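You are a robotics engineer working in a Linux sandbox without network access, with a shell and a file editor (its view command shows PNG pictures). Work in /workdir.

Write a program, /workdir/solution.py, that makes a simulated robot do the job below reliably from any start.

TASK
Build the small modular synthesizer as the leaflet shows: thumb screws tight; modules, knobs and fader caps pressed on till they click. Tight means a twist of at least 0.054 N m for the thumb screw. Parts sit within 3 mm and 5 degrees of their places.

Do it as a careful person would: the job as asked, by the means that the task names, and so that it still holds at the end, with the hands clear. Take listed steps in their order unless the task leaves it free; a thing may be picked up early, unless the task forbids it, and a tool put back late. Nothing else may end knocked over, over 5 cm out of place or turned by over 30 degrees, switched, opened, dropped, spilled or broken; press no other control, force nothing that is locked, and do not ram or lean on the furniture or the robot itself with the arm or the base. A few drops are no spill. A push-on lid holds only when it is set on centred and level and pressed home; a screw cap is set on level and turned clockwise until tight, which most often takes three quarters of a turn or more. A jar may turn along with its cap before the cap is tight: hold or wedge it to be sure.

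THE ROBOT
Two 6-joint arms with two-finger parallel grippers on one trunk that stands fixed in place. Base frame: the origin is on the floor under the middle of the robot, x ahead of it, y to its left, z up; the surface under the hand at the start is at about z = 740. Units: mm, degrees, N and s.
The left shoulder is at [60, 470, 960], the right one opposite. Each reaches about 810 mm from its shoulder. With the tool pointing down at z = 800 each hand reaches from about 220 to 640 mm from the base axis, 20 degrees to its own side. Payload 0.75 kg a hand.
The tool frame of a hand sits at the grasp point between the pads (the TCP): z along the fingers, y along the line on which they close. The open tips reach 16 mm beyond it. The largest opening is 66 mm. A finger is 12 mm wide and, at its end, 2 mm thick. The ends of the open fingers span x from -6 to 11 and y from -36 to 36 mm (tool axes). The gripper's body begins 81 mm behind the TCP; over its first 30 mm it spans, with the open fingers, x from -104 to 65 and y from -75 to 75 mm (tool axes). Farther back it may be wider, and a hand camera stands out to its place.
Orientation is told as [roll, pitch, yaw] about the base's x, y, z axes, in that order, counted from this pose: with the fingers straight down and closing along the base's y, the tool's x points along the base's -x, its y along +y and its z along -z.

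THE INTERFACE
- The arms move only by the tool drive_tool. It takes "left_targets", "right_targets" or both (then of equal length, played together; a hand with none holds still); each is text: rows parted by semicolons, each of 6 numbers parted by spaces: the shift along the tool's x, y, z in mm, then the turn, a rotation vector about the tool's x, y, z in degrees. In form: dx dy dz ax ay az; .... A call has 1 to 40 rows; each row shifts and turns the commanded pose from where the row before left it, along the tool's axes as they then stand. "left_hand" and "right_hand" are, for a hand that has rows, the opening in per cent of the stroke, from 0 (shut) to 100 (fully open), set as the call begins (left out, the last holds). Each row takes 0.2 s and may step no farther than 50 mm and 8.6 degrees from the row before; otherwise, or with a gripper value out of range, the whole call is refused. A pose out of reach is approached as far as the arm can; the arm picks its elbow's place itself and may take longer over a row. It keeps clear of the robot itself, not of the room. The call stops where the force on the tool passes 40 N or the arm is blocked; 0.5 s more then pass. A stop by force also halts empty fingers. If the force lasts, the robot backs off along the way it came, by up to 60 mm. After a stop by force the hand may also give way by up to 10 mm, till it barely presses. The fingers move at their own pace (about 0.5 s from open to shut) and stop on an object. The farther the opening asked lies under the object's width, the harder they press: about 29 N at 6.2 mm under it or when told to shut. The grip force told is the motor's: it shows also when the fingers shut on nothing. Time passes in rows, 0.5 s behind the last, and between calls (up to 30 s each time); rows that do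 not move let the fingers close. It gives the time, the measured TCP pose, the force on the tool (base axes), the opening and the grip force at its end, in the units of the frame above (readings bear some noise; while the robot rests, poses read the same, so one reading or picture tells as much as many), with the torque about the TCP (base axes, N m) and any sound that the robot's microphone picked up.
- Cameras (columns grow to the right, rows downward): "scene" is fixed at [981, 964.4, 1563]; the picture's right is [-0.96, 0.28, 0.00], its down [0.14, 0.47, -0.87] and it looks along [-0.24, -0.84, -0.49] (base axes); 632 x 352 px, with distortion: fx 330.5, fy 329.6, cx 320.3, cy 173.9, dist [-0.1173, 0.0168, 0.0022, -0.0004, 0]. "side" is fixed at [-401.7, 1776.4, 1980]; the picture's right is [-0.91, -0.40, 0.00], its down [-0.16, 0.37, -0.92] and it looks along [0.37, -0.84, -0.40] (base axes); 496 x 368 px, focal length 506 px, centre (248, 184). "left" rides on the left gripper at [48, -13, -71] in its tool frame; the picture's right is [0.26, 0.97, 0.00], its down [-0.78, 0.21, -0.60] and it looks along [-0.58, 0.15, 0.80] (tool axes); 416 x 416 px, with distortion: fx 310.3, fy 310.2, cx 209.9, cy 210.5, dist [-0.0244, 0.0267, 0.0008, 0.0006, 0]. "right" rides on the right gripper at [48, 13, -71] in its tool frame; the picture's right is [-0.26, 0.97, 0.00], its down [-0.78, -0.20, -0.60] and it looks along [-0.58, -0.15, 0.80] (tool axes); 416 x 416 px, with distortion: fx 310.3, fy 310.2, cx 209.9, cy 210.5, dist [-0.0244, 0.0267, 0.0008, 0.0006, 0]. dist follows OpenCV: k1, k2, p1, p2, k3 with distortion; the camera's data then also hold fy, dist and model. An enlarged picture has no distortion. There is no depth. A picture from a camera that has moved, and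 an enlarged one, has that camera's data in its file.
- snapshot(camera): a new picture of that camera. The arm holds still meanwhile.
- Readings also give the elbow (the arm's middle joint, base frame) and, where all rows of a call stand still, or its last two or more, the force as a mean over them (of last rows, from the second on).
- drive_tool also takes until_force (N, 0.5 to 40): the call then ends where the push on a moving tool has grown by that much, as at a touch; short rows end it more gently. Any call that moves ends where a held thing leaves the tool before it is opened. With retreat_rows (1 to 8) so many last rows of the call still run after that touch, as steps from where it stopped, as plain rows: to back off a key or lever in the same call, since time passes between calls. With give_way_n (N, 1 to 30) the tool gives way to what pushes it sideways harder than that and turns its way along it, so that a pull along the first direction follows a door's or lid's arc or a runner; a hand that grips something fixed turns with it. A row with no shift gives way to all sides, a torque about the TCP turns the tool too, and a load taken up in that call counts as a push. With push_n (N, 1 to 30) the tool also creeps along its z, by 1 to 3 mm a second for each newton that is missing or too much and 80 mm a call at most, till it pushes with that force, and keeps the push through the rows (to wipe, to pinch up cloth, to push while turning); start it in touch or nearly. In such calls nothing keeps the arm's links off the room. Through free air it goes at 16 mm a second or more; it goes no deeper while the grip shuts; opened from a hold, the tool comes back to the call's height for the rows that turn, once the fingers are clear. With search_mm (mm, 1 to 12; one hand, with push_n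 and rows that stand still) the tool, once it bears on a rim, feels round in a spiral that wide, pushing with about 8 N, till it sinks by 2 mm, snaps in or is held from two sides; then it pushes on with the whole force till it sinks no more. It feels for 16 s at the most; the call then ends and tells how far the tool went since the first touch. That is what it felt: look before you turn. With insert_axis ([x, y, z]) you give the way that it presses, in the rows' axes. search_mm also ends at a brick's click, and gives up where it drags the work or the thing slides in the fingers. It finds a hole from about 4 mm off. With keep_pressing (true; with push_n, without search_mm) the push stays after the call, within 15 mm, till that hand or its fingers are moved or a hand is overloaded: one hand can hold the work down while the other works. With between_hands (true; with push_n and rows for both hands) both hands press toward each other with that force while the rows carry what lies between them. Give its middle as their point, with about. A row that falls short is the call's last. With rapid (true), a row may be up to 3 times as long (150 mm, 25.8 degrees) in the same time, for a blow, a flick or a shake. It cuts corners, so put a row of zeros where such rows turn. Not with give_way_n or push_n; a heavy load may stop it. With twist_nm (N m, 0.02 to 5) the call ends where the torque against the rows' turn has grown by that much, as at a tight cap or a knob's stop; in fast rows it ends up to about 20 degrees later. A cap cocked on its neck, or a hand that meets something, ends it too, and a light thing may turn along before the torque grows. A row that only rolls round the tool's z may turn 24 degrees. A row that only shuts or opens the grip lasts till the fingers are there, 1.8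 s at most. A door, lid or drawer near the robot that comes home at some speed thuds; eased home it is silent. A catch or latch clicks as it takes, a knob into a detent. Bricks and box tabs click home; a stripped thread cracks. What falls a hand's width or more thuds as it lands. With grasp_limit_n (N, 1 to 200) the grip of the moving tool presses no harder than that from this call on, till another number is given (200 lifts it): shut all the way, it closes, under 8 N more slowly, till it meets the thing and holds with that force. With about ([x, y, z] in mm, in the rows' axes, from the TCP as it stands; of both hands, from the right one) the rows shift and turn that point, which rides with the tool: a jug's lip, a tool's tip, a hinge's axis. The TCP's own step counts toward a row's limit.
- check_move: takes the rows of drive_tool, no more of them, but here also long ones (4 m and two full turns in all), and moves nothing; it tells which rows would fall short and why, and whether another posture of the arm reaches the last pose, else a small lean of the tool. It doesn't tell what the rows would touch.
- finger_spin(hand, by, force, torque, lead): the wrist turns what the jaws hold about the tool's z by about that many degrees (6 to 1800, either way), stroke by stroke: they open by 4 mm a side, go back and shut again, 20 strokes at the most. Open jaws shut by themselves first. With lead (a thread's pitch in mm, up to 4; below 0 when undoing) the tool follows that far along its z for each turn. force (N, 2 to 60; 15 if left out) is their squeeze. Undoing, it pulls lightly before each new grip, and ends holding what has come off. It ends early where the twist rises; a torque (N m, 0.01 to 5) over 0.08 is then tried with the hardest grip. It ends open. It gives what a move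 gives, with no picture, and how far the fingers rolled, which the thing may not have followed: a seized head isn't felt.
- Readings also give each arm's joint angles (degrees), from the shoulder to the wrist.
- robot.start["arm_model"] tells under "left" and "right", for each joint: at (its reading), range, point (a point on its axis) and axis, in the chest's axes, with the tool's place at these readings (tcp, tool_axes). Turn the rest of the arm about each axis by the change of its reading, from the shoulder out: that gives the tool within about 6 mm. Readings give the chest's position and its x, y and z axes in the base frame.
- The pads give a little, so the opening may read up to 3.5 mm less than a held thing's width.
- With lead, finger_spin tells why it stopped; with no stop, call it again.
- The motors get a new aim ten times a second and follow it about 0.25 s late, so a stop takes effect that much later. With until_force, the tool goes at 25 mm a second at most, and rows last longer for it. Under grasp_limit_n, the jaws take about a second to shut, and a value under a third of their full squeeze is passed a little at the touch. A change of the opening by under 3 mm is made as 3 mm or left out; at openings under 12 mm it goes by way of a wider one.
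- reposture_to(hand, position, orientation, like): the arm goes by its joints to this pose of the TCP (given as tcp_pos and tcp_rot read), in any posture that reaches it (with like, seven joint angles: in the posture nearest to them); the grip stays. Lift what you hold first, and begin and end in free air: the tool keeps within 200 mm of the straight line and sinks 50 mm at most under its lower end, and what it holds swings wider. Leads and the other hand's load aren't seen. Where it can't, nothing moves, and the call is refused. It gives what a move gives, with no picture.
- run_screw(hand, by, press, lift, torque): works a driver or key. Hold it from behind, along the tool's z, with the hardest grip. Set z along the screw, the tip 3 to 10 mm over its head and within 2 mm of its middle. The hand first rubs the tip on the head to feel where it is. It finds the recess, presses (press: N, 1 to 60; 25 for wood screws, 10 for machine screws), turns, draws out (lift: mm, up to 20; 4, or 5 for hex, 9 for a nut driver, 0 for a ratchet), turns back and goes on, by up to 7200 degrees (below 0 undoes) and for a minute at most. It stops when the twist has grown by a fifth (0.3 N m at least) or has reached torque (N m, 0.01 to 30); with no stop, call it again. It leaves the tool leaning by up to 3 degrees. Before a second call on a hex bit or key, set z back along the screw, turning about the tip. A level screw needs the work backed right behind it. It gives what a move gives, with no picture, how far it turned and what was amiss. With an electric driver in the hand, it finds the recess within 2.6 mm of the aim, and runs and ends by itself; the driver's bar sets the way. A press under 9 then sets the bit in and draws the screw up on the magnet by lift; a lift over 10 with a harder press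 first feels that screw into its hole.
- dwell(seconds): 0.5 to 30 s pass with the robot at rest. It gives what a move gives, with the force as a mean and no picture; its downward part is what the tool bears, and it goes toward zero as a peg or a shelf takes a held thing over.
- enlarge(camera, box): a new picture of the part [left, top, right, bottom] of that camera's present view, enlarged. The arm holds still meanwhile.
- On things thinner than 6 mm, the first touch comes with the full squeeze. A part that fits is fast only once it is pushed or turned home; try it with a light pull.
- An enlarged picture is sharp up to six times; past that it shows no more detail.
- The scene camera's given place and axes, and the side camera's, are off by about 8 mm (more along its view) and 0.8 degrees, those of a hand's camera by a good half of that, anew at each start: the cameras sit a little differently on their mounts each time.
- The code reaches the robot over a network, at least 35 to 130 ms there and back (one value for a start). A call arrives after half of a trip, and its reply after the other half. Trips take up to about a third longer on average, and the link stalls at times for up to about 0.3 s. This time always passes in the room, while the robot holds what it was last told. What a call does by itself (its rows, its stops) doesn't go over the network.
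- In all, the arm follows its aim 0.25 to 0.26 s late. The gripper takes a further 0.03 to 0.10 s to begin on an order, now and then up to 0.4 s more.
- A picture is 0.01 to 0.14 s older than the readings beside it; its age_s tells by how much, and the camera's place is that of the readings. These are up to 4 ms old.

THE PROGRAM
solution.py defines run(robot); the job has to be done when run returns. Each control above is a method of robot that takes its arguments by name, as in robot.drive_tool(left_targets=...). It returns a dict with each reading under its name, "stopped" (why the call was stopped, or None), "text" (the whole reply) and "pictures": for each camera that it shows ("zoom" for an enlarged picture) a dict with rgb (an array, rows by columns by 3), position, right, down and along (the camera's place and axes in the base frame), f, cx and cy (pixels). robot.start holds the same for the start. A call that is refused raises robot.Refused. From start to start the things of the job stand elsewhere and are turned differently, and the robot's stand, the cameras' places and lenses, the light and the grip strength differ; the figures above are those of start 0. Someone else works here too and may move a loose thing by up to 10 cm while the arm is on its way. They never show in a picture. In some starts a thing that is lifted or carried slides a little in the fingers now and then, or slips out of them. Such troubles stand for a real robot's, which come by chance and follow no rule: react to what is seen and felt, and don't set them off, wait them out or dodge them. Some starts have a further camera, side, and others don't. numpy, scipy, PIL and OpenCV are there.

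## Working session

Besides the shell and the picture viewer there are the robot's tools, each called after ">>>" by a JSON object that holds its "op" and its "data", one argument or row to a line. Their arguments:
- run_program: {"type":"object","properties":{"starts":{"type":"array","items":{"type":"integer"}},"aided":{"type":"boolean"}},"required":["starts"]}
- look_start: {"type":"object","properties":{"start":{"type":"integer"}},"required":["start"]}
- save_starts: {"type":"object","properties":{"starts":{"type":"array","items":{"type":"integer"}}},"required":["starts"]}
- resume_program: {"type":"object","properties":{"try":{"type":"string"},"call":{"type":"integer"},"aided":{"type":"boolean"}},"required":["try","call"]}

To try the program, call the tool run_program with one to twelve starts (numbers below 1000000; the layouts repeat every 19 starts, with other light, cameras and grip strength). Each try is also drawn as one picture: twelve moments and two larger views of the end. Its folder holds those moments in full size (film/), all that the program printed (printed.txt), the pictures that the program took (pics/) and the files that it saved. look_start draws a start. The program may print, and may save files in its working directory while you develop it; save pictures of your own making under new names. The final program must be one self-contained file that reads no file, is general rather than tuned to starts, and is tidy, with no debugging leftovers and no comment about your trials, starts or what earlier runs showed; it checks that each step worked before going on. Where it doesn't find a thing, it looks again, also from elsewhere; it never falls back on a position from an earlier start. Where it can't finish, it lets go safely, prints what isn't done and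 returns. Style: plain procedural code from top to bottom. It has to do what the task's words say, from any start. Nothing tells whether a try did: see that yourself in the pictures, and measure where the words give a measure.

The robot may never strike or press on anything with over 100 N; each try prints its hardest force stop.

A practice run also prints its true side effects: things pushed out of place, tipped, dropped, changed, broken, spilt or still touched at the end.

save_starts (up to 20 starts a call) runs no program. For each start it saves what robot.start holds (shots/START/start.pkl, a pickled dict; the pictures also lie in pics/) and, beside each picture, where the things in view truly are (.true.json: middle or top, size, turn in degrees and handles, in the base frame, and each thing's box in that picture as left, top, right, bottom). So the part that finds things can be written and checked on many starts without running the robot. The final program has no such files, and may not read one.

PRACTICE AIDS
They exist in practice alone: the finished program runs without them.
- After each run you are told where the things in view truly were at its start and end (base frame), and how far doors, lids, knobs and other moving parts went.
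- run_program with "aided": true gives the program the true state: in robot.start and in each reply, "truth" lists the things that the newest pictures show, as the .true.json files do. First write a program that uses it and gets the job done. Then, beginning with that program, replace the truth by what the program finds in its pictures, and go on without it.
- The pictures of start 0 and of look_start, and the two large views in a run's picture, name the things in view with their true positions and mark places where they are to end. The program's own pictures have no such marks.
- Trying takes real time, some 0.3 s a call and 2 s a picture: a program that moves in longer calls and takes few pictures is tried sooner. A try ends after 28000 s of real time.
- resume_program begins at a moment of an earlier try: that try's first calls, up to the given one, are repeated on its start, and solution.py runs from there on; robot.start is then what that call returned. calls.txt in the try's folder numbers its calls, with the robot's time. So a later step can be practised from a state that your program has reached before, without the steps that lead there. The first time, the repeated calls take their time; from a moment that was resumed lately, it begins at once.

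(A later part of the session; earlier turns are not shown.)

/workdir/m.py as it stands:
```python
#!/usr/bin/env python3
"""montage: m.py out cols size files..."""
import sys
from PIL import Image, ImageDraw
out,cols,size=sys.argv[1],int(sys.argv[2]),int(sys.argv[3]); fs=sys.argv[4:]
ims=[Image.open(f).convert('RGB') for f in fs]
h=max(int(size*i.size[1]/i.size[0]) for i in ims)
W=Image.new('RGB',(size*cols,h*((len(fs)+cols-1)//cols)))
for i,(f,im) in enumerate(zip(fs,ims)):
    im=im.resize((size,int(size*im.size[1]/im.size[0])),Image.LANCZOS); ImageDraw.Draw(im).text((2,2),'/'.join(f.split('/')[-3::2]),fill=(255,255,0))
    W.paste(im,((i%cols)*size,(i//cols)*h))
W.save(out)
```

```bash
cd /workdir && cat src/60_find.py src/20_parts.py; cat dev/off.py
```

```text
# ---------------------------------------------------------------- finding things in a picture

UPRIGHT, ON_SIDE, ON_END, OVERTURNED = np.eye(3), about(1, 90), about(0, 90), about(1, 180)
ANY, HALF, FINE, ROUND = range(0, 360, 30), range(0, 180, 30), range(0, 360, 12), (0,)
RESTS = {  # the paints to look for, then the ways to lie: the turn, the height of the origin and the yaws to try
    'case': (['pcb', 'red', 'blue', 'yellow', 'green'], (UPRIGHT, 0, FINE)),
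    'board': (['board'], (UPRIGHT, 0, FINE)), 'holder': (['holder'], (UPRIGHT, 0, FINE[:15])),
    'module': (MODULES, (UPRIGHT, 36, FINE), *((turn(tilt), 24, ANY) for tilt in (15 * X, -25 * X, 25 * Y, -25 * Y))),
    'cheek': (['walnut'], (UPRIGHT, 28, FINE[:15]), (ON_SIDE, 12, FINE[:15]), (ON_END, 70, FINE[:15])),
    'screw': (['steel'], (UPRIGHT, 8.5, ROUND), (about(1, 90), 7, ANY), (OVERTURNED, 5.5, ROUND)),
    'knob': (MODULES, (UPRIGHT, 8, ROUND), (ON_SIDE, 8.7, ANY), (OVERTURNED, 8, ROUND)),
    'cap': (['green'], (UPRIGHT, 8, HALF), (ON_SIDE, 6, ANY), (ON_END, 9, ANY), (OVERTURNED, 8, HALF)),
}
FURNISHINGS = ('case', 'board', 'holder', 'leaflet')


def extent(thing):
    return min(norm(thing.shape['corners'], axis=-1).max(), 15 if thing.family == 'screw' else 999)


def leeway(thing, mm):
    """The doubt of a thing whose outline is uncertain by some mm. The large ones stand flat on the table."""
    doubt = np.repeat([mm, min(mm / extent(thing) / DEG, 12)], 3)
    return np.minimum(doubt, [99, 99, 0.1, 0.03, 0.03, 99]) if thing.family in FURNISHINGS else doubt


def evidence(view, thing):
    """For each paint, how much better than the other known things it explains each pixel; and their distance."""
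    scene, maps = scene_of(known_things([thing]), view), likeness(view)
    depth, first, _ = rendered(view, scene, grid(np.arange(0.5, view.size[0], 2), np.arange(0.5, view.size[1], 2)))
    depth, paint = (cv2.resize(np.float32(image), tuple(view.size), interpolation=cv2.INTER_NEAREST) for image in (depth, scene['paint'][first]))
    near = np.array([cv2.dilate(np.uint8(paint == k), np.ones((5, 5))) for k in range(len(PAINTS))])
    explained, shown = np.max(maps * near, 0), 1 - near[[PAINTS.index('finger'), PAINTS.index('paper')]].max(0)
    if thing.family == 'screw':  # steel is as grey as the board, but it glints
        grey = np.log(view.rgb.mean(-1) + 25)
        glint = cv2.morphologyEx(grey, cv2.MORPH_GRADIENT, np.ones((5, 5))) * (cv2.dilate(near.sum(0, np.uint8), np.ones((3, 3))) == 1)
        explained = explained / (1 + (cv2.blur(glint, (5, 5)) / 0.2) ** 4)
    gains = (maps - explained) * shown
    keys = [k for k in set(thing.shape['paint']) if PAINTS[k] in RESTS[thing.family][0]]
    heat = np.maximum(gains[keys].max(0), 0.7 * gains[PAINTS.index('black')] if thing.family == 'knob' else 0).clip(0)
    return Record(view=view, scene=scene, key=keys[0], heat=heat, maps=np.r_[gains, -heat[None]], depth=depth,
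                  strange=np.float32(explained < 0.35) * shown)


def outline(clues, thing, T, stride):
    """The pixels and paints of a thing at T where it isn't hidden, with a rim of pixels of paint -1."""
    view = clues.view
    corners = np.clip(project(view, apply(T, thing.shape['corners'].reshape(-1, 3))), -view.size, 2 * view.size)
    pixels = grid(*(np.arange(low - stride, high + 2 * stride, stride) for low, high in zip(corners.min(0), corners.max(0))))
    depth, first, _ = rendered(view, scenery([(thing.shape, T)]), pixels)
    shows = (cv2.dilate(np.uint8(first >= 0), np.ones((3, 3))) > 0) & ((first < 0) | (depth < colours_at(clues.depth, pixels) + 12))
    return pixels[shows], np.where(first >= 0, thing.shape['paint'][first], -1)[shows]


def match(clues, thing, T, fineness=20, steps=0):
    """The area (mm2) that a thing explains at T or, with steps, at the best level shift from there; and that pose."""
    view = clues.view
    away = T[:3, 3] - view.camera[:3, 3]
    size = extent(thing) / fineness
    stride = view.focal[0] * size / max(away @ view.camera[:3, 2], 40)
    pixels, paint = outline(clues, thing, T, stride)
    if len(paint) == 0:
        return 0.0, T
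    shifts = stride * grid(np.arange(-steps, steps + 1), np.arange(-steps, steps + 1)).reshape(-1, 1, 2)
    scores = looked_up(clues.maps, paint, pixels + shifts) * len(paint) * size ** 2
    ray = rays_of(view, project(view, T[:3, 3]) + shifts[scores.argmax(), 0])
    return scores.max(), pose(T[:3, :3], view.camera[:3, 3] + ray * away[2] / ray[2]) if steps else T


def ground(scene, point):
    """The height of the first surface under a point."""
    return point[2] - cast(scene, point, -Z[None])[0][0]


def rested(scene, thing, T, limit):
    """The pose T, but on the ground if it has the thing within a limit over or under that."""
    gap = apply(T, thing.shape['marks'][:, :3])[:, 2].min() - ground(scene, T[:3, 3] + 5 * Z)
    return shifted(T, -gap * Z) if abs(gap) < limit else T


def sightings(clues, thing, around, radius, most=4):
    """For each spot within a radius around a point where the thing may be, its likely poses; the best first."""
    view, eye, found = clues.view, clues.view.camera[:3, 3], []
    size = view.focal[0] * extent(thing) / norm(around - eye)
    points = eye + rays_of(view, grid(*map(np.arange, view.size))) * (clues.depth[..., None] - min(extent(thing), 30))
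    heat = cv2.blur(clues.heat, (int(0.8 * size) + 1,) * 2) * (norm((points - around)[..., :2], axis=-1) < radius)
    if extent(thing) < 30:  # a small part stands out from known ground; mats and the floor don't
        heat *= np.clip((0.34 - cv2.blur(clues.strange, (int(6 * size),) * 2, borderType=cv2.BORDER_REPLICATE)) / 0.12, 0, 1)
    for _ in range(most):
        row, column = np.unravel_index(heat.argmax(), heat.shape)
        if heat[row, column] < 0.06:
            break
        cv2.circle(heat, (int(column), int(row)), int(1.3 * size), 0, -1)
        seed = points[row, column]
        floor = ground(clues.scene, seed + 12 * Z) if extent(thing) < 30 else TABLE_TOP
        options = []
        for R, height, yaws in RESTS[thing.family][1:]:
            step = np.ptp(yaws[:2])
            ring = [match(clues, thing, pose(about(2, yaw) @ R, (*seed[:2], floor + height)), 9, 6) for yaw in yaws]
            peaks = [one for k, one in enumerate(ring) if one[0] >= max(ring[k - 1][0], ring[(k + 1) % len(ring)][0])]
            for _, T in sorted(peaks, key=lambda one: -one[0])[:2]:
                for fineness, yaw in ((18, step / 3), (30, step / 8)):
                    score, T = max((match(clues, thing, nudged(T, [0, 0, 0, 0, 0, s * yaw]), fineness, 2) for s in (-1, 0, 1)),
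                                   key=lambda one: one[0])
                options.append((score, T))
        found.append(sorted(options, key=lambda one: -one[0]))
    found.sort(key=lambda options: -options[0][0])
    return [[T for score, T in options[:7] if score > 0.4 * options[0][0]] for options in found if options[0][0] > 0.04 * extent(thing) ** 2]


def best_pose(thing, all_clues, options):
    """Fits the thing to all views from each pose, once free and once kept to its ground.
    Gives the best fit with the share of its edges and its area found."""
    saved, fits, doubt = belief(), [], leeway(thing, 3 + extent(thing) / 12)
    starts = [(rested(all_clues[0].scene, thing, T, 6), np.minimum(doubt, leeway(thing, 1) * [99, 99, 1, 1, 1, 99])) for T in options]
    for T, doubt in starts + [(T, doubt) for T in options if thing.family not in FURNISHINGS]:
        put(thing, T, doubt)
        supports = []
        for clues in all_clues:
            fit(clues.view, [thing], 25)
            supports += [] if thing.support is None else [thing.support]
        area = np.mean([match(clues, thing, placed(thing), 30)[0] for clues in all_clues]) / extent(thing) ** 2
        fits.append(Record(pose=placed(thing), support=np.mean(supports or 0), area=area))
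    restore(saved)
    thing.known, largest = False, max(one.area for one in fits)
    fits.sort(key=lambda one: -one.support - one.area / max(largest, 0.01))
    log_fits(thing, all_clues, fits)  # dev
    return fits[0]


# ---------------------------------------------------------------- the things

TABLE_TOP, NEAREST = 740.0, 195.0  # nearer than that, the robot's own body is in the way
RAIL_TOP, PANEL, SHAFT_TOP, SCREW_Y = 44.0, 2.4, 15.0, -57.0
MODULES = {  # width, place along the case, places of the shafts; in the leaflet's order
    'red': (60, -98, (20, -14)), 'blue': (46, -44, (20, -14)), 'yellow': (50, 5, (20,)),
    'green': (46, 54, (22, -14)), 'white': (50, 103, (4,)),
}
RACK_HOLES = [(-5, y, 21) for y in (-72, -36, 0, 36, 72)]
SIGNS = (-1, 1)


def spot(paint, x, y, radius, z, blur=0.15):
    return rod(paint, x, y, radius, (z, z + 0.02), blur)


def case_solids():
    solids = [box('black', (-149, 149), (-70, 70), (0, 8), 0.5), box('pcb', (-125, 125), (-7, 43), (8, 22), 0.4)]
    for s in SIGNS:
        solids += [box('rail', (-132.3, 132.3), (50 * s, 70 * s), (RAIL_TOP - 0.02, RAIL_TOP)),
                   box('mirror', (-132.3, 132.3), (50 * s, 70 * s), (32, RAIL_TOP - 0.02), None),
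                   box('black', (-132.3, 132.3), (50 * s, 70 * s), (8, 32), None),
                   box('black', (128 * s, 132.3 * s), (-50, 50), (8, RAIL_TOP - 0.1), None)]
        solids += [rod('beech', 141 * s, 45 * t, 2.9, (8, 24.6), 0.4) for t in SIGNS]
    for _, x, _ in MODULES.values():
        solids += [spot('hole', x, SCREW_Y, 1.8, RAIL_TOP), box('white', span(x, 31.2), span(20.1, 17.2), (22, 30.2), 0.25),
                   box('mirror', span(x, 24), span(20.1, 10), (30.2, 30.22), 0.25)]
    return solids


def board_solids():
    solids = [box('board', (-144.7, 144.7), (-99.7, 99.7), (0, 9), 0.4), box('walnut', (-17, 7), (-95, 95), (9, 21))]
    solids += [spot('hole', x, y, 2, z) for x, y, z in RACK_HOLES]
    return solids + [box('beech', (x + 9 * s, x + 15 * s), (35 * t, 55 * t), (9, 18.8), 0.4)
                     for x in (58, 118) for s in SIGNS for t in SIGNS]


def holder_solids():
    return [box('holder', (-164.5, 164.5), (-69.6, 69.6), (0, 7.5), 0.7)] + [
        box('holder', (-164.5, 164.5), (52 * s, 66 * s), (7.5, 33.6), 0.5) for s in SIGNS]


def module_solids(colour):
    width, _, shafts = MODULES[colour]
    solids = [box(colour, span(0, width + 0.3), (-64, 64), (-PANEL, 0)), spot('hole', 0, SCREW_Y, 2.4, 0, 0.4),
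              box('black', (-13.4, 13.4), (47.8, 58.2), (0, 17.4), 0.5),
              box('black', span(0, width - 8), (-46, 46), (-14, -PANEL), None),
              box('black', (-11.5, 11.5), (15.5, 24.5), (-24, -14), None)]
    for s in SIGNS:
        solids += [spot('rail', 13 * s, -38, 4, 2.3, 0.25), spot('hole', 13 * s, -38, 1.45, 2.32, 0.25)]
    if colour == 'white':  # its black lettering
        solids.append(box('paper', (-17, 17), (37, 47.8), (0, 0.02), None))
    return solids + [rod('steel', 0, y, 2.4, (2, SHAFT_TOP), 0.8) for y in shafts]


def knob_solids(colour):
    return [rod('black', 0, 0, 8.7, (-8, 7.4), 0.4), rod(colour, 0, 0, 7.9, (7.6, 8.05)), spot('hole', 0, 0, 3, -8.02, None)]


def finger_solids(s):
    return [wedge('finger', ((-20.5, 18.6), (5.25 * s, 25.2 * s), -36), ((-1.8, 8.2), (0.1 * s, 2.2 * s), 16.3), 0.1),
            wedge('finger', ((-30, 27), (8 * s, 42 * s), -81), ((-20.5, 18.6), (5.25 * s, 25.2 * s), -36), None),
            box('finger', (0, 27), (7 * s, 40 * s), (-81, -43), None)]


SHAPES = {
    'table': shape([box('table', (-1000, 2000), (-1500, 1500), (-40, 0), None)]),
    'case': shape(case_solids()), 'board': shape(board_solids()), 'holder': shape(holder_solids()),
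    'leaflet': shape([wedge('paper', ((-210, 210), (-96, 96), 0), ((-210, 210), (37, 41), 265), None)]),
    'cheek': shape([box('walnut', (-7.85, 7.85), (-69.6, 69.6), (-22.9, 22.8), 0.35)]
                   + [spot('hole', 0, 45 * s, 3.3, -22.92, 0.4) for s in SIGNS]),
    'screw': shape([rod('steel', 0, 0, 6.8, (-5.5, 5), 0.35), rod('steel', 0, 0, 4, (-8.5, -5.5), 0.35),
                    rod('steel', 0, 0, 1.6, (-18, -8.5), 0.35), spot('rail', 0, 0, 6.2, 5.48, 0.4)]),
    'cap': shape([box('green', (-6, 6), (-9, 9), (-8, 5.8), 0.35), box('green', (-5.5, 5.5), (-8.5, 8.5), (5.8, 7.8), 0.5),
                  box('white', (-0.9, 0.9), (-8.4, 8.4), (7.8, 8), 0.2), box('hole', (-3, 3), (-3, 3), (-8.02, -8), 0.3)]),
    **{colour + ' module': shape(module_solids(colour)) for colour in MODULES},
    **{colour + ' knob': shape(knob_solids(colour)) for colour in MODULES if colour != 'green'},
    **{f'finger {s}': shape(finger_solids(s)) for s in SIGNS},
}

import os,glob,sys
os.environ.setdefault('DEVLOG','/dev/stdout'); os.environ['OMP_NUM_THREADS']='1'
_src=''.join(open(f).read() for f in sorted(glob.glob('/workdir/src/*.py')))+open('/workdir/dev/devlib.py').read()
open('/tmp/all.py','w').write(_src); exec(compile(_src,'/tmp/all.py','exec'))
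```

```bash
cd /workdir && grep -a "fits board" runs/027*/log.txt | cut -c1-200; cat dev/ff.py; python3 dev/ff.py runs/027_start74 board; python3 dev/ff.py runs/027_start42 board; sed -n 90,99p runs/027_start74/log.txt | cut -c1-200
```

```text
runs/027_start40/log.txt: 134.6 fits board s0.75 a1.00 [ 462. -271.  740.] tilt 0 hz -27 hx -1 | s0.42 a0.46 [ 522. -273.  740.] tilt 0 hz 27 hx -1
runs/027_start42/log.txt: 136.9 fits board s0.55 a1.04 [ 379. -357.  740.] tilt 0 hz -174 hx 0
runs/027_start42/log.txt: 428.2 fits board s0.78 a1.09 [ 383. -354.  740.] tilt 0 hz 158 hx 0 | s0.34 a0.53 [ 444. -353.  740.] tilt 0 hz 134 hx 0
runs/027_start42/log.txt: 511.5 fits board s0.76 a1.05 [ 381. -354.  740.] tilt 0 hz 168 hx 0 | s0.10 a0.45 [ 416. -361.  740.] tilt 0 hz -71 hx 175
runs/027_start42/log.txt: 809.8 fits board s0.63 a1.05 [ 379. -353.  741.] tilt 0 hz 149 hx 0
runs/027_start45/log.txt: 128.0 fits board s0.68 a0.90 [ 379. -259.  740.] tilt 0 hz 24 hx -0
runs/027_start47/log.txt: 138.3 fits board s0.71 a0.98 [ 416. -164.  740.] tilt 0 hz 132 hx -1 | s0.17 a0.39 [ 470. -164.  740.] tilt 0 hz 39 hx -178
runs/027_start48/log.txt: 137.2 fits board s0.70 a0.96 [ 433. -158.  740.] tilt 0 hz -27 hx -0 | s0.22 a0.40 [ 469. -158.  740.] tilt 0 hz -14 hx -0
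runs/027_start49/log.txt: 134.0 fits board s0.68 a0.96 [ 389. -199.  740.] tilt 0 hz 180 hx 0 | s0.35 a0.44 [ 450. -199.  740.] tilt 0 hz -119 hx 0
runs/027_start50/log.txt: 131.5 fits board s0.72 a1.01 [ 377. -252.  740.] tilt 0 hz -12 hx 0
runs/027_start51/log.txt: 129.3 fits board s0.71 a1.01 [ 425. -357.  740.] tilt 0 hz 178 hx -0 | s0.27 a0.52 [ 462. -358.  740.] tilt 0 hz -132 hx -0
runs/027_start53/log.txt: 137.9 fits board s0.75 a1.03 [ 476. -360.  740.] tilt 0 hz 158 hx -0 | s0.38 a0.46 [ 536. -361.  740.] tilt 0 hz -172 hx -0
runs/027_start54/log.txt: 129.9 fits board s0.71 a0.99 [ 438. -303.  740.] tilt 0 hz 175 hx -0 | s0.18 a0.45 [ 483. -303.  740.] tilt 0 hz 51 hx -180
runs/027_start56/log.txt: 131.9 fits board s0.60 a0.94 [ 437. -202.  740.] tilt 0 hz 135 hx 0 | s0.11 a0.37 [ 477. -206.  740.] tilt 0 hz -146 hx 178
runs/027_start74/log.txt: 133.1 fits board s0.46 a1.03 [ 355. -312.  740.] tilt 0 hz -2 hx -0
runs/027_start74/log.txt: 144.1 fits board s0.07 a0.01 [ 689. -288.  740.] tilt 0 hz -151 hx 125 | s0.12 a-0.01 [ 730. -375.  740.] tilt 0 hz -117 hx 91
runs/027_start74/log.txt: 302.8 fits board s0.38 a1.00 [ 352. -311.  740.] tilt 0 hz 164 hx -0
runs/027_start74/log.txt: 313.8 fits board s0.10 a0.04 [ 667. -303.  740.] tilt 0 hz -76 hx 132 | s0.07 a0.00 [ 692. -291.  740.] tilt 0 hz -108 hx -51
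"""ff.py run pattern: list fit pictures whose log line matches"""
import sys,re
n=0
for l in open(sys.argv[1]+'/log.txt'):
    w=l.split()
    if len(w)>2 and w[1]=='view': n=int(w[2])
    elif len(w)>1 and w[1]=='fits':
        n+=1
        if re.search(sys.argv[2],l): print('%s/f%03d.jpg'%(sys.argv[1],n)); print(n,l[:170].rstrip(),file=sys.stderr)
runs/027_start74/f036.jpg
runs/027_start74/f041.jpg
runs/027_start74/f086.jpg
runs/027_start74/f091.jpg
runs/027_start42/f036.jpg
runs/027_start42/f162.jpg
runs/027_start42/f194.jpg
runs/027_start42/f328.jpg
 125.1    . r 2 [ 389.5 -102.2  921.8] lag [ 0.42  0.07 -0.46 -0.23  1.1   0.21] F [3. 2. 2.] w 65.5 0.1
 125.1 view 32 joints case:0.93
 127.3    . r 5 [ 445.1 -253.8 1036.7] lag [ 0.2  -0.99 -0.38 -0.06 -0.1   0.4 ] F [13.  3.  2.] w 65.5 0.1
 127.3 view 33 look case:0.80
 129.8    . r 7 [ 350.  -452.2 1013. ] lag [ 0.11 -0.51  0.25  0.62 -0.45 -1.05] F [ 8. -3. -2.] w 65.5 0.1
 129.8 view 34 look case:0.90
 133.1    . r 11 [ 236.7 -240.7 1017.2] lag [-0.35 -0.67 -0.33 -0.03  0.08 -0.21] F [ 1.  0. -4.] w 65.5 0.1
 133.1 view 35 look finger_-1:0.09 finger_1:0.57 case:0.53
 133.1 fits board s0.46 a1.03 [ 355. -312.  740.] tilt 0 hz -2 hx -0
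 135.8    . r 6 [ 322.  -330.1 1036. ] lag [ 0.05  0.33 -0.18  0.13  0.11  0.05] F [-7. -1. -3.] w 65.5 0.036  133.1 fits board s0.46 a1.03 [ 355. -312.  740.] tilt 0 hz -2 hx -0
41  144.1 fits board s0.07 a0.01 [ 689. -288.  740.] tilt 0 hz -151 hx 125 | s0.12 a-0.01 [ 730. -375.  740.] tilt 0 hz -117 hx 91
86  302.8 fits board s0.38 a1.00 [ 352. -311.  740.] tilt 0 hz 164 hx -0
91  313.8 fits board s0.10 a0.04 [ 667. -303.  740.] tilt 0 hz -76 hx 132 | s0.07 a0.00 [ 692. -291.  740.] tilt 0 hz -108 hx -51
36  136.9 fits board s0.55 a1.04 [ 379. -357.  740.] tilt 0 hz -174 hx 0
162  428.2 fits board s0.78 a1.09 [ 383. -354.  740.] tilt 0 hz 158 hx 0 | s0.34 a0.53 [ 444. -353.  740.] tilt 0 hz 134 hx 0
194  511.5 fits board s0.76 a1.05 [ 381. -354.  740.] tilt 0 hz 168 hx 0 | s0.10 a0.45 [ 416. -361.  740.] tilt 0 hz -71 hx 175
328  809.8 fits board s0.63 a1.05 [ 379. -353.  741.] tilt 0 hz 149 hx 0
```

```bash
cd /workdir && cat src/40_vision.py; grep -n "^def " dev/devlib.py
```

```text
# ---------------------------------------------------------------- fitting the model to a picture

def view_of(arm, picture):
    """A picture without distortion, with what is needed to relate it to the model."""
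    K = np.array([[picture['f'], 0, picture['cx'] - 0.5], [0, picture.get('fy', picture['f']), picture['cy'] - 0.5], [0, 0, 1]])
    rgb = np.ascontiguousarray(picture['rgb'])
    size = rgb.shape[1::-1]
    if 'dist' in picture:
        maps = cv2.initUndistortRectifyMap(K, np.array(picture['dist'], float), None, K, size, cv2.CV_32FC1)
        rgb = cv2.remap(rgb, *maps, cv2.INTER_CUBIC, borderMode=cv2.BORDER_REPLICATE)
    return Record(frame=arm.camera, camera=placed(arm.camera), focal=np.diag(K)[:2], middle=K[:2, 2], size=np.array(size),
                  rgb=cv2.GaussianBlur(rgb.astype(np.float32), (0, 0), 0.7),
                  fingers={finger.slot.start: placed(finger) for one in world.arms for finger in one.fingers})


def frozen(view):
    """The view with its camera's place taken as settled, so that it stays of use after the arm has moved."""
    return Record(**{**vars(view), 'frame': None})


def scene_of(things, view):
    return scenery([(thing.shape, view.fingers.get(thing.slot.start, placed(thing))) for thing in things])


def project(view, points):
    local = (points - view.camera[:3, 3]) @ view.camera[:3, :3]
    return local[..., :2] / np.maximum(local[..., 2:], 1e-3) * view.focal + view.middle


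def rays_of(view, pixels):
    return unit((pixels - view.middle) / view.focal @ view.camera[:3, :2].T + view.camera[:3, 2])


def in_picture(view, pixels, border=3):
    return np.all((pixels > border) & (pixels < view.size - 1 - border), -1)


def colours_at(image, pixels):
    """The image's values at a two-dimensional array of pixels."""
    return cv2.remap(image, pixels.astype(np.float32), None, cv2.INTER_LINEAR, borderMode=cv2.BORDER_REPLICATE)


def shaded(paint, facing):
    light = np.where(paint == PAINTS.index('finger'), 0.8, 0.58 + 0.42 * np.clip(facing[:, 2], -0.3, 1))
    return PAINT_RGB[paint] * light[:, None]


def grid(xs, ys):
    return np.stack(np.meshgrid(xs, ys), -1)


def rendered(view, scene, pixels):
    """The distance, solid and normal that a scene has at each pixel."""
    rays = rays_of(view, pixels.reshape(-1, 2))
    parts = [cast(scene, view.camera[:3, 3], rays[k:k + 4000]) for k in range(0, len(rays), 4000)]
    return [np.concatenate(part).reshape(pixels.shape[:-1] + part[0].shape[1:]) for part in zip(*parts)]


def likeness(view):
    """For each paint and pixel, from 0 to 1, how well the paint explains the colour under the picture's light."""
    scene, seen = scene_of(known_things(), view), np.log(view.rgb + 12)
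    pixels = grid(np.arange(4, view.size[0], 8), np.arange(4, view.size[1], 8))
    _, first, facing = rendered(view, scene, pixels)
    paint = scene['paint'][first]
    lit = (first >= 0) & (facing[..., 2] > 0.8) & (PAINT_RGB[paint].max(-1) > 85)
    tints, tint = (colours_at(seen, pixels) - np.log(PAINT_RGB[paint] + 12))[lit], np.zeros(3)
    for width in (0.2, 0.15, 0.1, 0.07, 0.07):
        gaps = tints - tint
        weights = np.exp(-np.sum((gaps - 0.7 * gaps.mean(1, keepdims=True)) ** 2, 1) / (2 * width ** 2))
        tint += weights @ gaps / (weights.sum() + 0.01)
    view.tint = tint  # dev
    maps, grain = [], 0.035 + 2 / np.exp(seen.mean(-1))
    for name, rgb in PAINT.items():
        expected = np.minimum(np.log(np.add(rgb, 12)) + tint, np.log(267))
        gaps = seen - expected.astype(np.float32)
        light = gaps.mean(-1)
        hue = expected - expected.mean() - tint + tint.mean()
        along = (gaps - light[..., None]) @ unit(hue)
        across = np.sum((gaps - light[..., None]) ** 2, -1) - along ** 2
        low, high = SHADES.get(name, (-0.6, 0.2))
        misfit = across / grain ** 2 + (along / (grain + 0.25 * norm(hue))) ** 2 + ((light - np.clip(light, low, high)) / 0.15) ** 2
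        maps.append(1 / (1 + misfit / 2))
    return np.array(maps, np.float32)


def looked_up(maps, paint, pixels, outside=0.0):
    """The mean of the paints' maps over a set of pixels, for each set in a stack."""
    column, row = np.moveaxis(np.rint(pixels).astype(int), -1, 0)
    inside = (column >= 0) & (column < maps.shape[2]) & (row >= 0) & (row < maps.shape[1])
    return np.mean(np.where(inside, maps[paint, row * inside, column * inside], outside), -1)


def picture_shift(view):
    """The turn and shift that lay the model's picture on the real one, as a function of pixels."""
    things, maps = known_things(), likeness(view)
    scene, pixels = scene_of(things, view), grid(np.arange(0, view.size[0], 7), np.arange(0, view.size[1], 7))
    _, first, _ = rendered(view, scene, pixels)
    fingers = cv2.resize(np.uint8(scene['paint'][first] == PAINTS.index('finger')), tuple(view.size)) > 0
    maps[:, fingers] = 0.6
    scene = scene_of(known_things([view.frame.parent]), view)
    paint = scene['paint'][np.maximum(rendered(view, scene, pixels)[1], 0)]
    telling = cv2.dilate(np.uint8(paint != PAINTS.index('table')), np.ones((7, 7))) > 0
    best = np.zeros(3)

    def moved(points, moves):
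        return (points - view.middle) @ about(2, moves[..., 2] / 5)[..., :2, :2] + view.middle + moves[..., None, :2]

    for stride in (9, 3, 1) if telling.any() else ():
        moves = best + stride * np.array(list(itertools.product(range(-6, 7), range(-6, 7), range(-4, 5))))
        best = moves[np.argmax(looked_up(maps, paint[telling], moved(pixels[telling], moves), 0.6) - 1e-4 * norm(moves, axis=1))]
    return lambda points: moved(points, best) - points


def visible_edges(view, things, fitted):
    """The marks of the fitted things that should show in the view, with the colours on their two sides."""
    scene, eye, rows = scene_of(things, view), view.camera[:3, 3], []
    for owner, thing in enumerate(things):
        T, marks = placed(thing), thing.shape['marks'][:None if thing in fitted else 0]
        rows.append(np.c_[apply(T, marks[:, :3]), marks[:, 3:6] @ T[:3, :3].T, marks[:, 6:], np.full(len(marks), owner)])
    rows = np.concatenate(rows)
    across = np.cross(rows[:, 3:6], unit(rows[:, :3] - eye))
    rows[:, :3] += unit(across) * rows[:, 6:7]
    rows = rows[(norm(across, axis=1) > 0.2) & in_picture(view, project(view, rows[:, :3]))]
    point, direction, solid, owner = rows[:, :3], rows[:, 3:6], rows[:, 7].astype(int), rows[:, 9].astype(int)
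    across, pixel = unit(np.cross(direction, point - eye)), project(view, point)
    depth, first, facing = cast(scene, eye, unit(np.r_[point - 0.1 * across, point + 0.1 * across] - eye))
    colours = shaded(scene['paint'][first], facing).reshape(2, -1, 3)
    first, depth = first.reshape(2, -1), depth.reshape(2, -1)
    own = (scene['owner'][first] == owner) & (scene['index'][first] == solid)
    shows = (own.any(0) & (first.min(0) >= 0) & (depth.min(0) > norm(point - eye, axis=1) - 1.5)
             & (norm(np.log(colours[1] / colours[0]), axis=1) > 0.3))
    normal = unit(project(view, point + 0.1 * direction) - pixel)[:, ::-1] * [-1, 1]
    scale = 10 * np.sum((project(view, point + 0.1 * across) - pixel) * normal, 1)
    edges = dict(point=point, across=across, pixel=pixel, normal=normal * np.sign(scale)[:, None], scale=abs(scale),
                 behind=colours[0], beyond=colours[1], owner=owner, solid=solid, blur=rows[:, 8])
    return Record(**{name: values[shows] for name, values in edges.items()})


def find_edges(view, edges, reach):
    """For each mark, the offsets and strengths of up to three like edges within its reach, in pixels."""
    steps = np.arange(-int(reach.max()) - 2, int(reach.max()) + 3)
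    pixels = edges.pixel[:, None] + steps[:, None] * edges.normal[:, None]
    along = edges.normal[:, None, ::-1] * [-1.5, 1.5]
    profile = sum(colours_at(view.rgb, pixels + k * along) for k in (-1, 0, 1)) / 3
    change = np.log(edges.beyond / edges.behind)
    change = unit(change - 0.75 * change.mean(1, keepdims=True)) / unit(edges.behind + edges.beyond)
    slope = np.einsum('nsc,nc->ns', profile[:, 2:] - profile[:, :-2], change) / 2
    light = cv2.blur(norm(profile, axis=2), (9, 1), borderType=cv2.BORDER_REPLICATE)[:, 2:-2] + 25
    before, here, after = slope[:, :-2], slope[:, 1:-1], slope[:, 2:]
    strength = np.where((here > before) & (here >= after) & (abs(steps[2:-2]) <= reach[:, None]), here / light, 0)
    strength[strength < np.maximum(0.03, 0.35 * strength.max(1, keepdims=True))] = 0
    offset = steps[2:-2] + 0.5 * (before - after) / np.minimum(before - 2 * here + after, -1e-6) * (strength > 0)
    best = np.argsort(-strength, 1)[:, :3]
    return np.take_along_axis(offset, best, 1), np.take_along_axis(strength, best, 1)


def fit(view, fitted, widest=40, shift=None, things=None):
    """Updates all unknowns from the edges of the fitted things, and notes how many of each one's were found."""
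    saved, things = belief(), things or known_things()
    values, vectors = np.linalg.eigh(world.doubt)
    root = vectors[:, values > 1e-7] * np.sqrt(values[values > 1e-7])
    guess, edges = np.zeros(root.shape[1]), None
    for thing in fitted:
        thing.support = None
    for share in (3, 3, 3, 1.3, 0.5, 0) if shift else (3, 1.3, 0.5, 0):
        view.camera = placed(view.frame) if view.frame else view.camera
        edges = visible_edges(view, things, fitted)
        if len(edges.owner) < 6:
            return restore(saved)
        motion = np.c_[edges.across, np.cross(edges.point, edges.across)] * edges.scale[:, None]
        effect, camera = np.zeros((len(motion), len(guess))), twists(view.frame)
        for owner in np.unique(edges.owner):
            effect[edges.owner == owner] = motion[edges.owner == owner] @ ((twists(things[owner]) - camera) @ root)
        if shift:
            offset = np.sum(shift(edges.pixel) * edges.normal, 1) * [things[k].family != 'finger' for k in edges.owner]
            guess, shift = np.linalg.solve(100 * np.eye(len(guess)) + effect.T @ effect, effect.T @ offset), None
            restore(saved, root @ guess)
            continue
        noise = np.hypot(0.4, edges.blur * edges.scale)
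        reach = np.clip(np.minimum(share * norm(effect, axis=1), share * widest / 3), 1.5 + 3 * noise, None)
        offset, strength = find_edges(view, edges, reach)
        offset += (effect @ guess)[:, None]
        _, solid, marks = np.unique(1000 * edges.owner + edges.solid, return_inverse=True, return_counts=True)
        for narrowing in 0.6 * 0.65 ** np.arange(7):
            width = np.hypot(2 * noise, narrowing * reach)
            misses = offset - (effect @ guess)[:, None]
            best = np.arange(len(width)), np.argmax(np.sqrt(strength) / (1 + (misses / width[:, None]) ** 2) ** 2, 1)
            weight = (strength[best] > 0) * (2 / width / (1 + (misses[best] / width) ** 2)) ** 2 / (1 + marks[solid] / 20)
            information = np.eye(len(guess)) + (effect.T * weight) @ effect
            guess = np.linalg.solve(information, effect.T @ (weight * offset[best]))
        restore(saved, root @ guess)
    world.doubt = root @ np.linalg.solve(information, root.T)
    view.camera = placed(view.frame) if view.frame else view.camera
    found = (strength[best] > 0) & (abs(misses[best]) < 0.3 + 2 * noise)
    plainness = np.minimum(norm(np.log(edges.beyond / edges.behind), axis=1), 1)
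    for owner in np.unique(edges.owner):
        things[owner].marks = plainness[edges.owner == owner].sum()
        if things[owner].marks > 10:
            things[owner].support = np.average(found, weights=plainness * (edges.owner == owner))
    view.edges, view.found = edges, found  # dev
    return None


def landmarks():
    return [thing for thing in known_things() if thing.family != 'finger']


def poorly_seen(things, limit=0.5):
    return [thing for thing in things if thing.support is not None and thing.support < limit]


def observe(view):
    """Fits all known things. One that doesn't match may have been nudged; if not, it is left out and noted as missed."""
    saved, things = belief(), landmarks()
    fit(view, things)
    doubted, missing = poorly_seen(things), []
    for _ in range(2 if doubted else 0):
        restore(saved)
        for thing in doubted:
            if thing not in missing:
                loosen(thing, (2, 0.3, 2, 1, 6, 1) if is_held(thing) else np.minimum(leeway(thing, 3), (3, 3, 0.3, 0.5, 0.5, 3)))
        fit(view, [thing for thing in things if thing not in missing])
        missing = poorly_seen(doubted, 0.6)
        if not missing:
            break
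    for thing in things:
        if thing.support is not None:
            thing.missed = thing.support < 0.38


def refit(view, thing):
    """Tries whether a thing fits far better some mm away, on its ground or between the fingers that hold it."""
    saved, T, marks, second = belief(), thing.pose, thing.marks, Z if is_held(thing) else Y
    doubt = (1.5, 0.3, 1.5, 1, 4, 1) if is_held(thing) else leeway(thing, 1.5) * [1, 1, 0.2, 0.2, 0.2, 1]
    fits = [(max(thing.support + 0.2, 0.6), False, saved)]
    for a, b in itertools.product(range(-10, 11, 5), repeat=2):
        restore(saved)
        put(thing, placed(thing.parent) @ shifted(T, a * X + b * second), doubt, thing.parent)
        fit(view, [thing])
        fits.append(((thing.support or 0) * min(thing.marks / (0.8 * marks), 1) - norm((thing.pose - T)[:3, 3]) / 200, True, belief()))
    _, better, best = max(fits, key=lambda one: one[0])
    restore(best)
    thing.missed &= not better
    log('REFIT', thing.name, better, round(_, 2), step_between(T, thing.pose))  # dev


6:def log(*a): print('%6.1f' % DEV.t, *a, file=LOG, flush=True)
7:def log_reply(arm, r, aim, rows):
11:def draw(view, text=''):
18:def where(t):
36:def load_calls(path):
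43:def decoded(p): return {**p, 'rgb': cv2.imdecode(p['rgb'], 1)}
44:def true_pose(t):
49:def sheet(ims, path, cols=3):
52:def wire(im, view, thing, T, colour, text=''):
58:def colour_stats(v, stats, but=()):
65:def show_stats(stats):
69:def log_view(view, text=''):
73:def log_fits(thing, all_clues, fits):
79:def log_plan(thing, ends, cost, checks):
81:def checkpoint(tag):
84:def from_checkpoint(path, robot):
93:def resume(run, tag, robot):
95:def log_watch(arm, thing, view):
97:def recorded_views(run, tag, first=0, last=9999):
```

```bash
cd /workdir && python3 m.py v/a.png 1 900 runs/027_start74/f036.jpg runs/027_start42/f036.jpg; sed -n 60,120p dev/devlib.py; python3 -c "
from PIL import Image; print(Image.open('/workdir/v/a.png').size, Image.open('/workdir/runs/027_start74/f036.jpg').size)"
```

```text
    paint = sc['paint'][first]; seen = colours_at(v.rgb, px)
    for k, n in enumerate(PAINTS):
        for up in (0, 1):
            m = cv2.erode(np.uint8((paint == k) & ((facing[..., 2] > .7) == up)), np.ones((3, 3))) > 0
            if m.sum() > 8: stats.setdefault((n, up), []).append(np.median(np.log(seen[m] + 12) - v.tint, 0))
def show_stats(stats):
    for (n, up), a in sorted(stats.items()):
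        a = np.array(a); g = a - np.log(np.add(PAINT[n], 12)); l = g.mean(1); c = g - l[:, None]
        print('%-7s' % n, 'top ' if up else 'side', '%3d' % len(a), (np.exp(np.median(a, 0)) - 12).round(0), 'light', np.percentile(l, [3, 50, 97]), 'chroma', np.median(c, 0), 'sd', c.std(0))
def log_view(view, text=''):
    DEV.n += 1
    log('view', DEV.n, text, ' '.join('%s:%.2f' % (t.name.replace(' ', '_'), t.support) for t in known_things() if t.support is not None))
    if DEV.save: cv2.imwrite('v%03d.jpg' % DEV.n, draw(view, '%d %s' % (DEV.n, text)))
def log_fits(thing, all_clues, fits):
    log('fits', thing.name, ' | '.join('s%.2f a%.2f %s tilt %.0f hz %.0f hx %.0f' % (f.support, f.area, f.pose[:3, 3].round(0), angle_between(f.pose[:3, 2], Z), heading(f.pose[:3, 2]), heading(f.pose[:3, 0])) for f in fits[:1] + [g for g in fits if norm(step_between(g.pose, fits[0].pose)[:5]) > 25 or thing.family == 'module' and norm(step_between(g.pose, fits[0].pose)) > 25][:1]))
    if DEV.save:
        saved = belief(); ims = []; put(thing, fits[0].pose, 0)
        for c in all_clues: fit(c.view, [thing]); ims.append(draw(c.view, thing.name))
        restore(saved); thing.known = False; DEV.n += 1; cv2.imwrite('f%03d.jpg' % DEV.n, np.hstack(ims[-2:]))
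def log_plan(thing, ends, cost, checks):
    log('plan', where(thing), 'cost %.1f checks %d' % (cost, checks), ' > '.join('%s %s lean %.0f/%.0f op %.0f' % (e.arm.name[0], e.target[:3, 3].round(), angle_between(e.tool[:3, 2], -Z), np.arcsin(e.tool[2, 1]) / DEG, e.opening - e.width) for e in ends))
def checkpoint(tag):
    robot, world.robot = world.robot, None
    pickle.dump((world, DEV.n), open('cp_%s.pkl' % tag, 'wb')); world.robot = robot; log('CHECKPOINT', tag, 'call', DEV.calls)
def from_checkpoint(path, robot):
    w, DEV.n = pickle.load(open(path, 'rb')) if isinstance(path, str) else pickle.loads(path); vars(world).update(vars(w)); world.robot = robot
    vars(world).setdefault('work_poses', {}); vars(world).setdefault('edge', 250)
    for t in world.things:
        t.shape = SHAPES[t.name]; vars(t).setdefault('missed', False); vars(t).setdefault('seat', None)
        if vars(t).pop('fitted', False): t.seat, t.known = inv(placed(world.case)) @ placed(t), False
        if t.seat is not None: world.case.shape = joined(world.case.shape, t.shape, t.seat[:3, 3])
    for a in world.arms:
        if not hasattr(a, 'lens'): a.lens = load_calls(os.path.dirname(path))[0]['pictures'][a.name]
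def resume(run, tag, robot):
    from_checkpoint('/workdir/runs/%s/cp_%s.pkl' % (run, tag), Recorder(robot)); take_readings(robot.start)
def log_watch(arm, thing, view):
    log_view(view, 'watch'); H = inv(placed(arm.tool)) @ placed(thing); log('      ', where(thing), 'in tool', H[:3, 3] - TIP, H[:3, 2])
def recorded_views(run, tag, first=0, last=9999):
    """All pictures of a run as frozen views, with the calibration of a checkpoint: (call, time, view)"""
    start, calls = load_calls('/workdir/runs/' + run); from_checkpoint('/workdir/runs/%s/cp_%s.pkl' % (run, tag), None); out = []; t = 0
    for k, (name, kw, r) in enumerate(calls[:last]):
        if 'left_tcp_pos' in r and name != 'snapshot' and name != 'enlarge': take_readings(r); t = r['time']
        elif k >= first: out.append((k, t, frozen(view_of(getattr(world, kw['camera']), decoded(list(r['pictures'].values())[0])))))
    return out
(900, 900) (1248, 624)
```

View /workdir/runs/027_start74/f036.jpg

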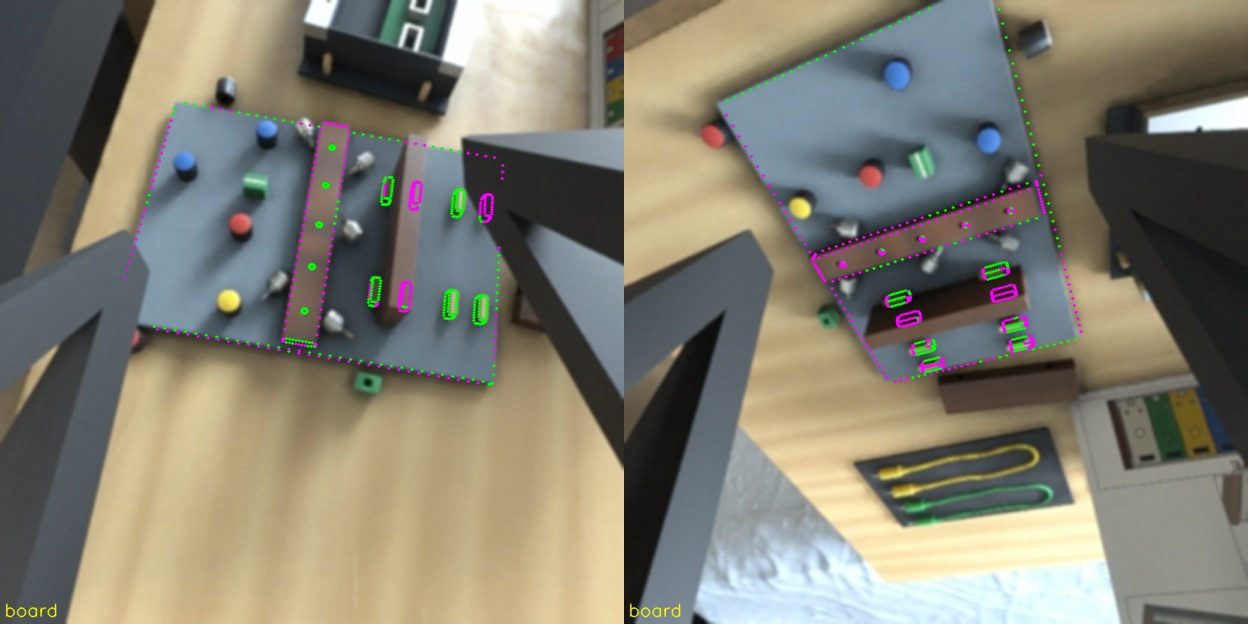

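```bash
cd /workdir && for r in 74 42 56; do grep -a "fingers\|joints\|^ *[0-9.]* \(left\|right\) \[" runs/027_start$r/log.txt | cut -c1-170 | head -36; echo; done; cat src/30_frames.py
```

```text
  23.5 fingers left -7 0.59 [ 54.53 -11.94 -76.95]
  23.5 fingers left 0 4.0 [ 49.36  -6.36 -79.54]
  23.5 fingers left 7 2.02 [ 41.78  -8.42 -60.76]
  27.6 view 2 joints case:0.97
  30.3 view 3 joints case:0.91
  32.9 view 4 joints case:0.89
  35.0 view 5 joints finger_-1:0.90 finger_1:0.93 case:0.86
  36.9 view 6 joints finger_-1:0.93 case:0.94
 114.3 fingers right -7 0.77 [ 49.7   18.75 -77.91]
 114.3 fingers right 0 0.89 [ 47.13  12.34 -65.71]
 114.3 fingers right 7 1.35 [ 42.39  12.26 -55.63]
 115.7 view 28 joints case:0.97
 118.5 view 29 joints case:0.84 white_module:0.45 holder:0.34
 121.2 view 30 joints case:0.89 blue_module:0.85 holder:0.37
 123.4 view 31 joints case:0.95 blue_module:0.74 holder:0.32
 125.1 view 32 joints case:0.93
 195.7 fingers left -7 0.68 [ 53.02 -11.46 -73.75]
 195.7 fingers left 0 3.97 [ 49.28  -6.42 -79.44]
 195.7 fingers left 7 1.96 [ 41.59  -7.61 -60.35]
 199.8 view 52 joints case:0.97
 202.3 view 53 joints case:0.92
 204.9 view 54 joints finger_-1:0.96 case:0.89
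 206.8 view 55 joints finger_-1:0.95 case:0.85
 208.6 view 56 joints finger_-1:0.95 finger_1:0.91 case:0.94
 284.1 fingers right -7 0.84 [ 49.88  18.57 -76.53]
 284.1 fingers right 0 0.87 [ 47.49  12.99 -65.47]
 284.1 fingers right 7 0.84 [ 45.77  12.53 -63.2 ]
 285.6 view 78 joints case:0.97
 288.0 view 79 joints case:0.84 blue_module:0.44 holder:0.61
 291.0 view 80 joints case:0.93 holder:0.83
 293.0 view 81 joints case:0.94 blue_module:0.75 holder:0.80
 294.8 view 82 joints case:0.93
 342.1 left [ 0.1  -0.14  0.15 -0.92  3.49  1.34] [-11.26  -4.1   -0.79  -0.11  -0.19  -0.  ]
 342.1 right [ 1.01  0.01  0.59 -5.57 -1.9  -0.15] [-30.    -2.26  -1.2    0.66   0.31  -0.  ]

  21.6 fingers left -7 1.64 [ 48.59 -11.02 -69.1 ]
  21.6 fingers left 0 3.94 [ 52.94  -9.24 -75.72]
  21.6 fingers left 7 1.95 [ 44.68  -9.13 -58.08]
  25.2 view 2 joints case:0.89
  26.9 view 3 joints case:0.92
  29.9 view 4 joints case:0.93
  32.0 view 5 joints finger_-1:0.81 finger_1:0.83 case:0.88
  33.7 view 6 joints case:0.97
 117.5 fingers right -7 1.24 [ 52.16  11.92 -77.9 ]
 117.5 fingers right 0 1.11 [ 50.39  10.49 -73.18]
 117.5 fingers right 7 1.62 [ 42.6    8.33 -52.  ]
 119.0 view 28 joints case:0.98
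 122.0 view 29 joints case:0.90
 124.9 view 30 joints case:0.95 holder:1.00
 126.9 view 31 joints case:0.87 holder:0.97
 128.8 view 32 joints case:0.95
 905.8 left [ 0.36 -0.41 -0.   -0.32  0.17 -2.01] [-1.04 -0.96 -0.84  0.04  0.19  0.  ]
 905.8 right [-0.01  0.02 -0.37 -0.01 -0.18 -1.46] [-4.44 -3.98 13.1  -0.04  0.21 -0.  ]

  21.9 fingers left -7 4.0 [ 56.08 -10.67 -74.93]
  21.9 fingers left 0 4.0 [ 56.07 -10.67 -74.92]
  21.9 fingers left 7 1.85 [ 47.45  -9.75 -57.76]
  26.2 view 2 joints case:0.98
  28.9 view 3 joints case:0.90
  31.8 view 4 joints case:0.95
  33.8 view 5 joints case:0.98
  35.4 view 6 joints case:0.98
 112.0 fingers right -7 0.71 [ 54.92  13.83 -80.93]
 112.0 fingers right 0 4.0 [ 41.91   8.29 -67.01]
 112.0 fingers right 7 4.0 [ 41.9    8.29 -67.01]
 113.5 view 28 joints case:0.97 holder:0.57
 115.7 view 29 joints case:0.89 yellow_module:0.43 holder:0.34
 118.9 view 30 joints case:0.89 red_module:0.56 white_module:1.00 holder:0.61
 121.1 view 31 joints finger_1:1.00 case:0.89 holder:0.33
 123.2 view 32 joints finger_-1:0.93 case:0.96
 278.0 left [-0.12 -0.12  0.08  1.26 -0.97 -1.48] [-0.17  1.27 -0.59  0.15 -0.11  0.  ]
 278.0 right [ 0.84 -0.02  0.22 -2.27  1.19 -0.55] [12.78  5.    0.18 -0.15 -0.03 -0.  ]

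# ---------------------------------------------------------------- what is known, and how well
# Each thing and each link of an arm is a frame: a pose in its parent's axes with six unknowns.
# world.doubt is the covariance of all these unknowns.

world = Record(robot=None, frames=[], things=[], arms=[], doubt=None, clicked=False)


def new_frame(name, parent, T, doubt, **more):
    count = 6 * len(world.frames)
    frame = Record(name=name, slot=slice(count, count + 6), parent=parent, pose=T, offsets=None, **more)
    world.frames.append(frame)
    world.doubt = np.pad(world.doubt, (0, 6))
    loosen(frame, doubt)
    return frame


def new_thing(kind):
    thing = new_frame(kind, None, pose(), 0, family=kind.split()[-1], shape=SHAPES[kind], known=False,
                      support=None, missed=False, seat=None)
    world.things.append(thing)
    return thing


def loosen(frame, doubt):
    world.doubt[frame.slot, frame.slot] += np.diag(np.ones(6) * np.square(doubt))


def placed(frame):
    """The frame's pose in the base frame."""
    return pose() if frame is None else placed(frame.parent) @ frame.pose


def put(thing, T, doubt, parent=None):
    """Takes the thing to be at T (base frame) and to move with parent from now on."""
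    thing.parent, thing.pose, thing.known = parent, inv(placed(parent)) @ T, True
    world.doubt[thing.slot] = world.doubt[:, thing.slot] = 0
    loosen(thing, doubt)


def rides_on(frame, carrier):
    return frame is not None and (frame is carrier or rides_on(frame.parent, carrier))


def is_held(thing):
    return any(thing.parent is arm.tool for arm in world.arms)


def named(kind):
    return [thing for thing in world.things if thing.name == kind]


def known_things(but=()):
    return [thing for thing in world.things if thing.known and not any(rides_on(thing, other) for other in but)]


def twists(frame):
    """How the frame moves with each unknown: the shift at the base's origin and the turn in radians."""
    out = np.zeros((6, len(world.doubt)))
    while frame is not None:
        above = placed(frame.parent)
        R = above[:3, :3]
        if frame.offsets is None:
            out[:, frame.slot] = np.block([[R, np.cross(apply(above, frame.pose[:3, 3]), R.T).T * DEG], [0 * R, R * DEG]])
        else:
            _, points, axes = linkage(frame.angles + frame.offsets)
            out[:, frame.slot] = np.c_[np.cross(apply(above, points), axes @ R.T), axes @ R.T].T * DEG
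        frame = frame.parent
    return out


def belief():
    return [(frame.parent, frame.pose, frame.offsets) for frame in world.frames], world.doubt.copy()


def restore(saved, step=None):
    """Goes back to a saved belief, and from there by a step in all unknowns."""
    world.doubt = saved[1].copy()
    for frame, state in zip(world.frames, saved[0]):
        frame.parent, frame.pose, frame.offsets = state
        if step is not None and frame.offsets is None:
            frame.pose = nudged(frame.pose, step[frame.slot])
        elif step is not None:
            frame.offsets = frame.offsets + step[frame.slot]
            frame.pose = linkage(frame.angles + frame.offsets)[0]


# ---------------------------------------------------------------- the arms' linkage

UPPER_ARM, FOREARM, HAND = np.array([59.55, 0, 300]), 300.0, 199.7
FLANGE = np.array([[0, 0, 1.0], [0, 1, 0], [-1, 0, 0]])
POINTING_DOWN = np.diag([-1.0, 1, -1])


def linkage(q):
    """The tool's pose seen from the shoulder, and a point and the direction of each joint's axis."""
    q = np.moveaxis(np.asarray(q, float), -1, 0)
    waist = about(2, q[0])
    elbow = waist @ about(1, q[1]) @ UPPER_ARM
    forearm = waist @ about(1, q[1] + q[2] - 90) @ about(0, q[3])
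    wrist = elbow + FOREARM * forearm[..., 0]
    hand = forearm @ about(1, q[4]) @ about(0, q[5])
    return (pose(hand @ FLANGE, wrist + HAND * hand[..., 0]),
            np.array([0 * elbow, 0 * elbow, elbow, wrist, wrist, wrist]),
            np.array([waist[..., 2], waist[..., 1], waist[..., 1], forearm[..., 0], forearm[..., 1], hand[..., 0]]))


def jacobian(q, point=(0, 0, 0)):
    """The shift of a point of the tool and the tool's turn for one degree of each joint."""
    T, points, axes = linkage(q)
    return np.c_[np.cross(axes, apply(T, point) - points) * DEG, axes].T


def joint_angles(T):
    """The inverse of linkage; the elbow's angle is nan where T is out of reach."""
    wrist = T[..., :3, 3] - HAND * T[..., :3, 2]
    far, upper, crank = norm(wrist, axis=-1), norm(UPPER_ARM), heading(UPPER_ARM[::-2])
    at_shoulder, at_elbow = (np.arccos(np.clip(c, -1, 1)) / DEG for c in (
        (upper ** 2 + far ** 2 - FOREARM ** 2) / (2 * upper * far), (far ** 2 - upper ** 2 - FOREARM ** 2) / (2 * upper * FOREARM)))
    q = [heading(wrist), angle_between(wrist, Z) - at_shoulder - crank, at_elbow + crank]
    M = np.swapaxes(about(2, q[0]) @ about(1, q[1] + q[2] - 90), -1, -2) @ T[..., :3, :3] @ FLANGE.T
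    return np.stack([q[0], q[1], np.where(at_elbow > 0, q[2], np.nan), np.arctan2(M[..., 1, 0], -M[..., 2, 0]) / DEG,
                     np.arccos(np.clip(M[..., 0, 0], -1, 1)) / DEG, np.arctan2(M[..., 0, 1], M[..., 0, 2]) / DEG], -1)


def angles_for(arm, T):
    """What the joints read when the tool truly is at T."""
    return joint_angles(inv(arm.base.pose) @ T) - arm.links.offsets


def tool_at(arm, q):
    return arm.base.pose @ linkage(q + arm.links.offsets)[0]
```

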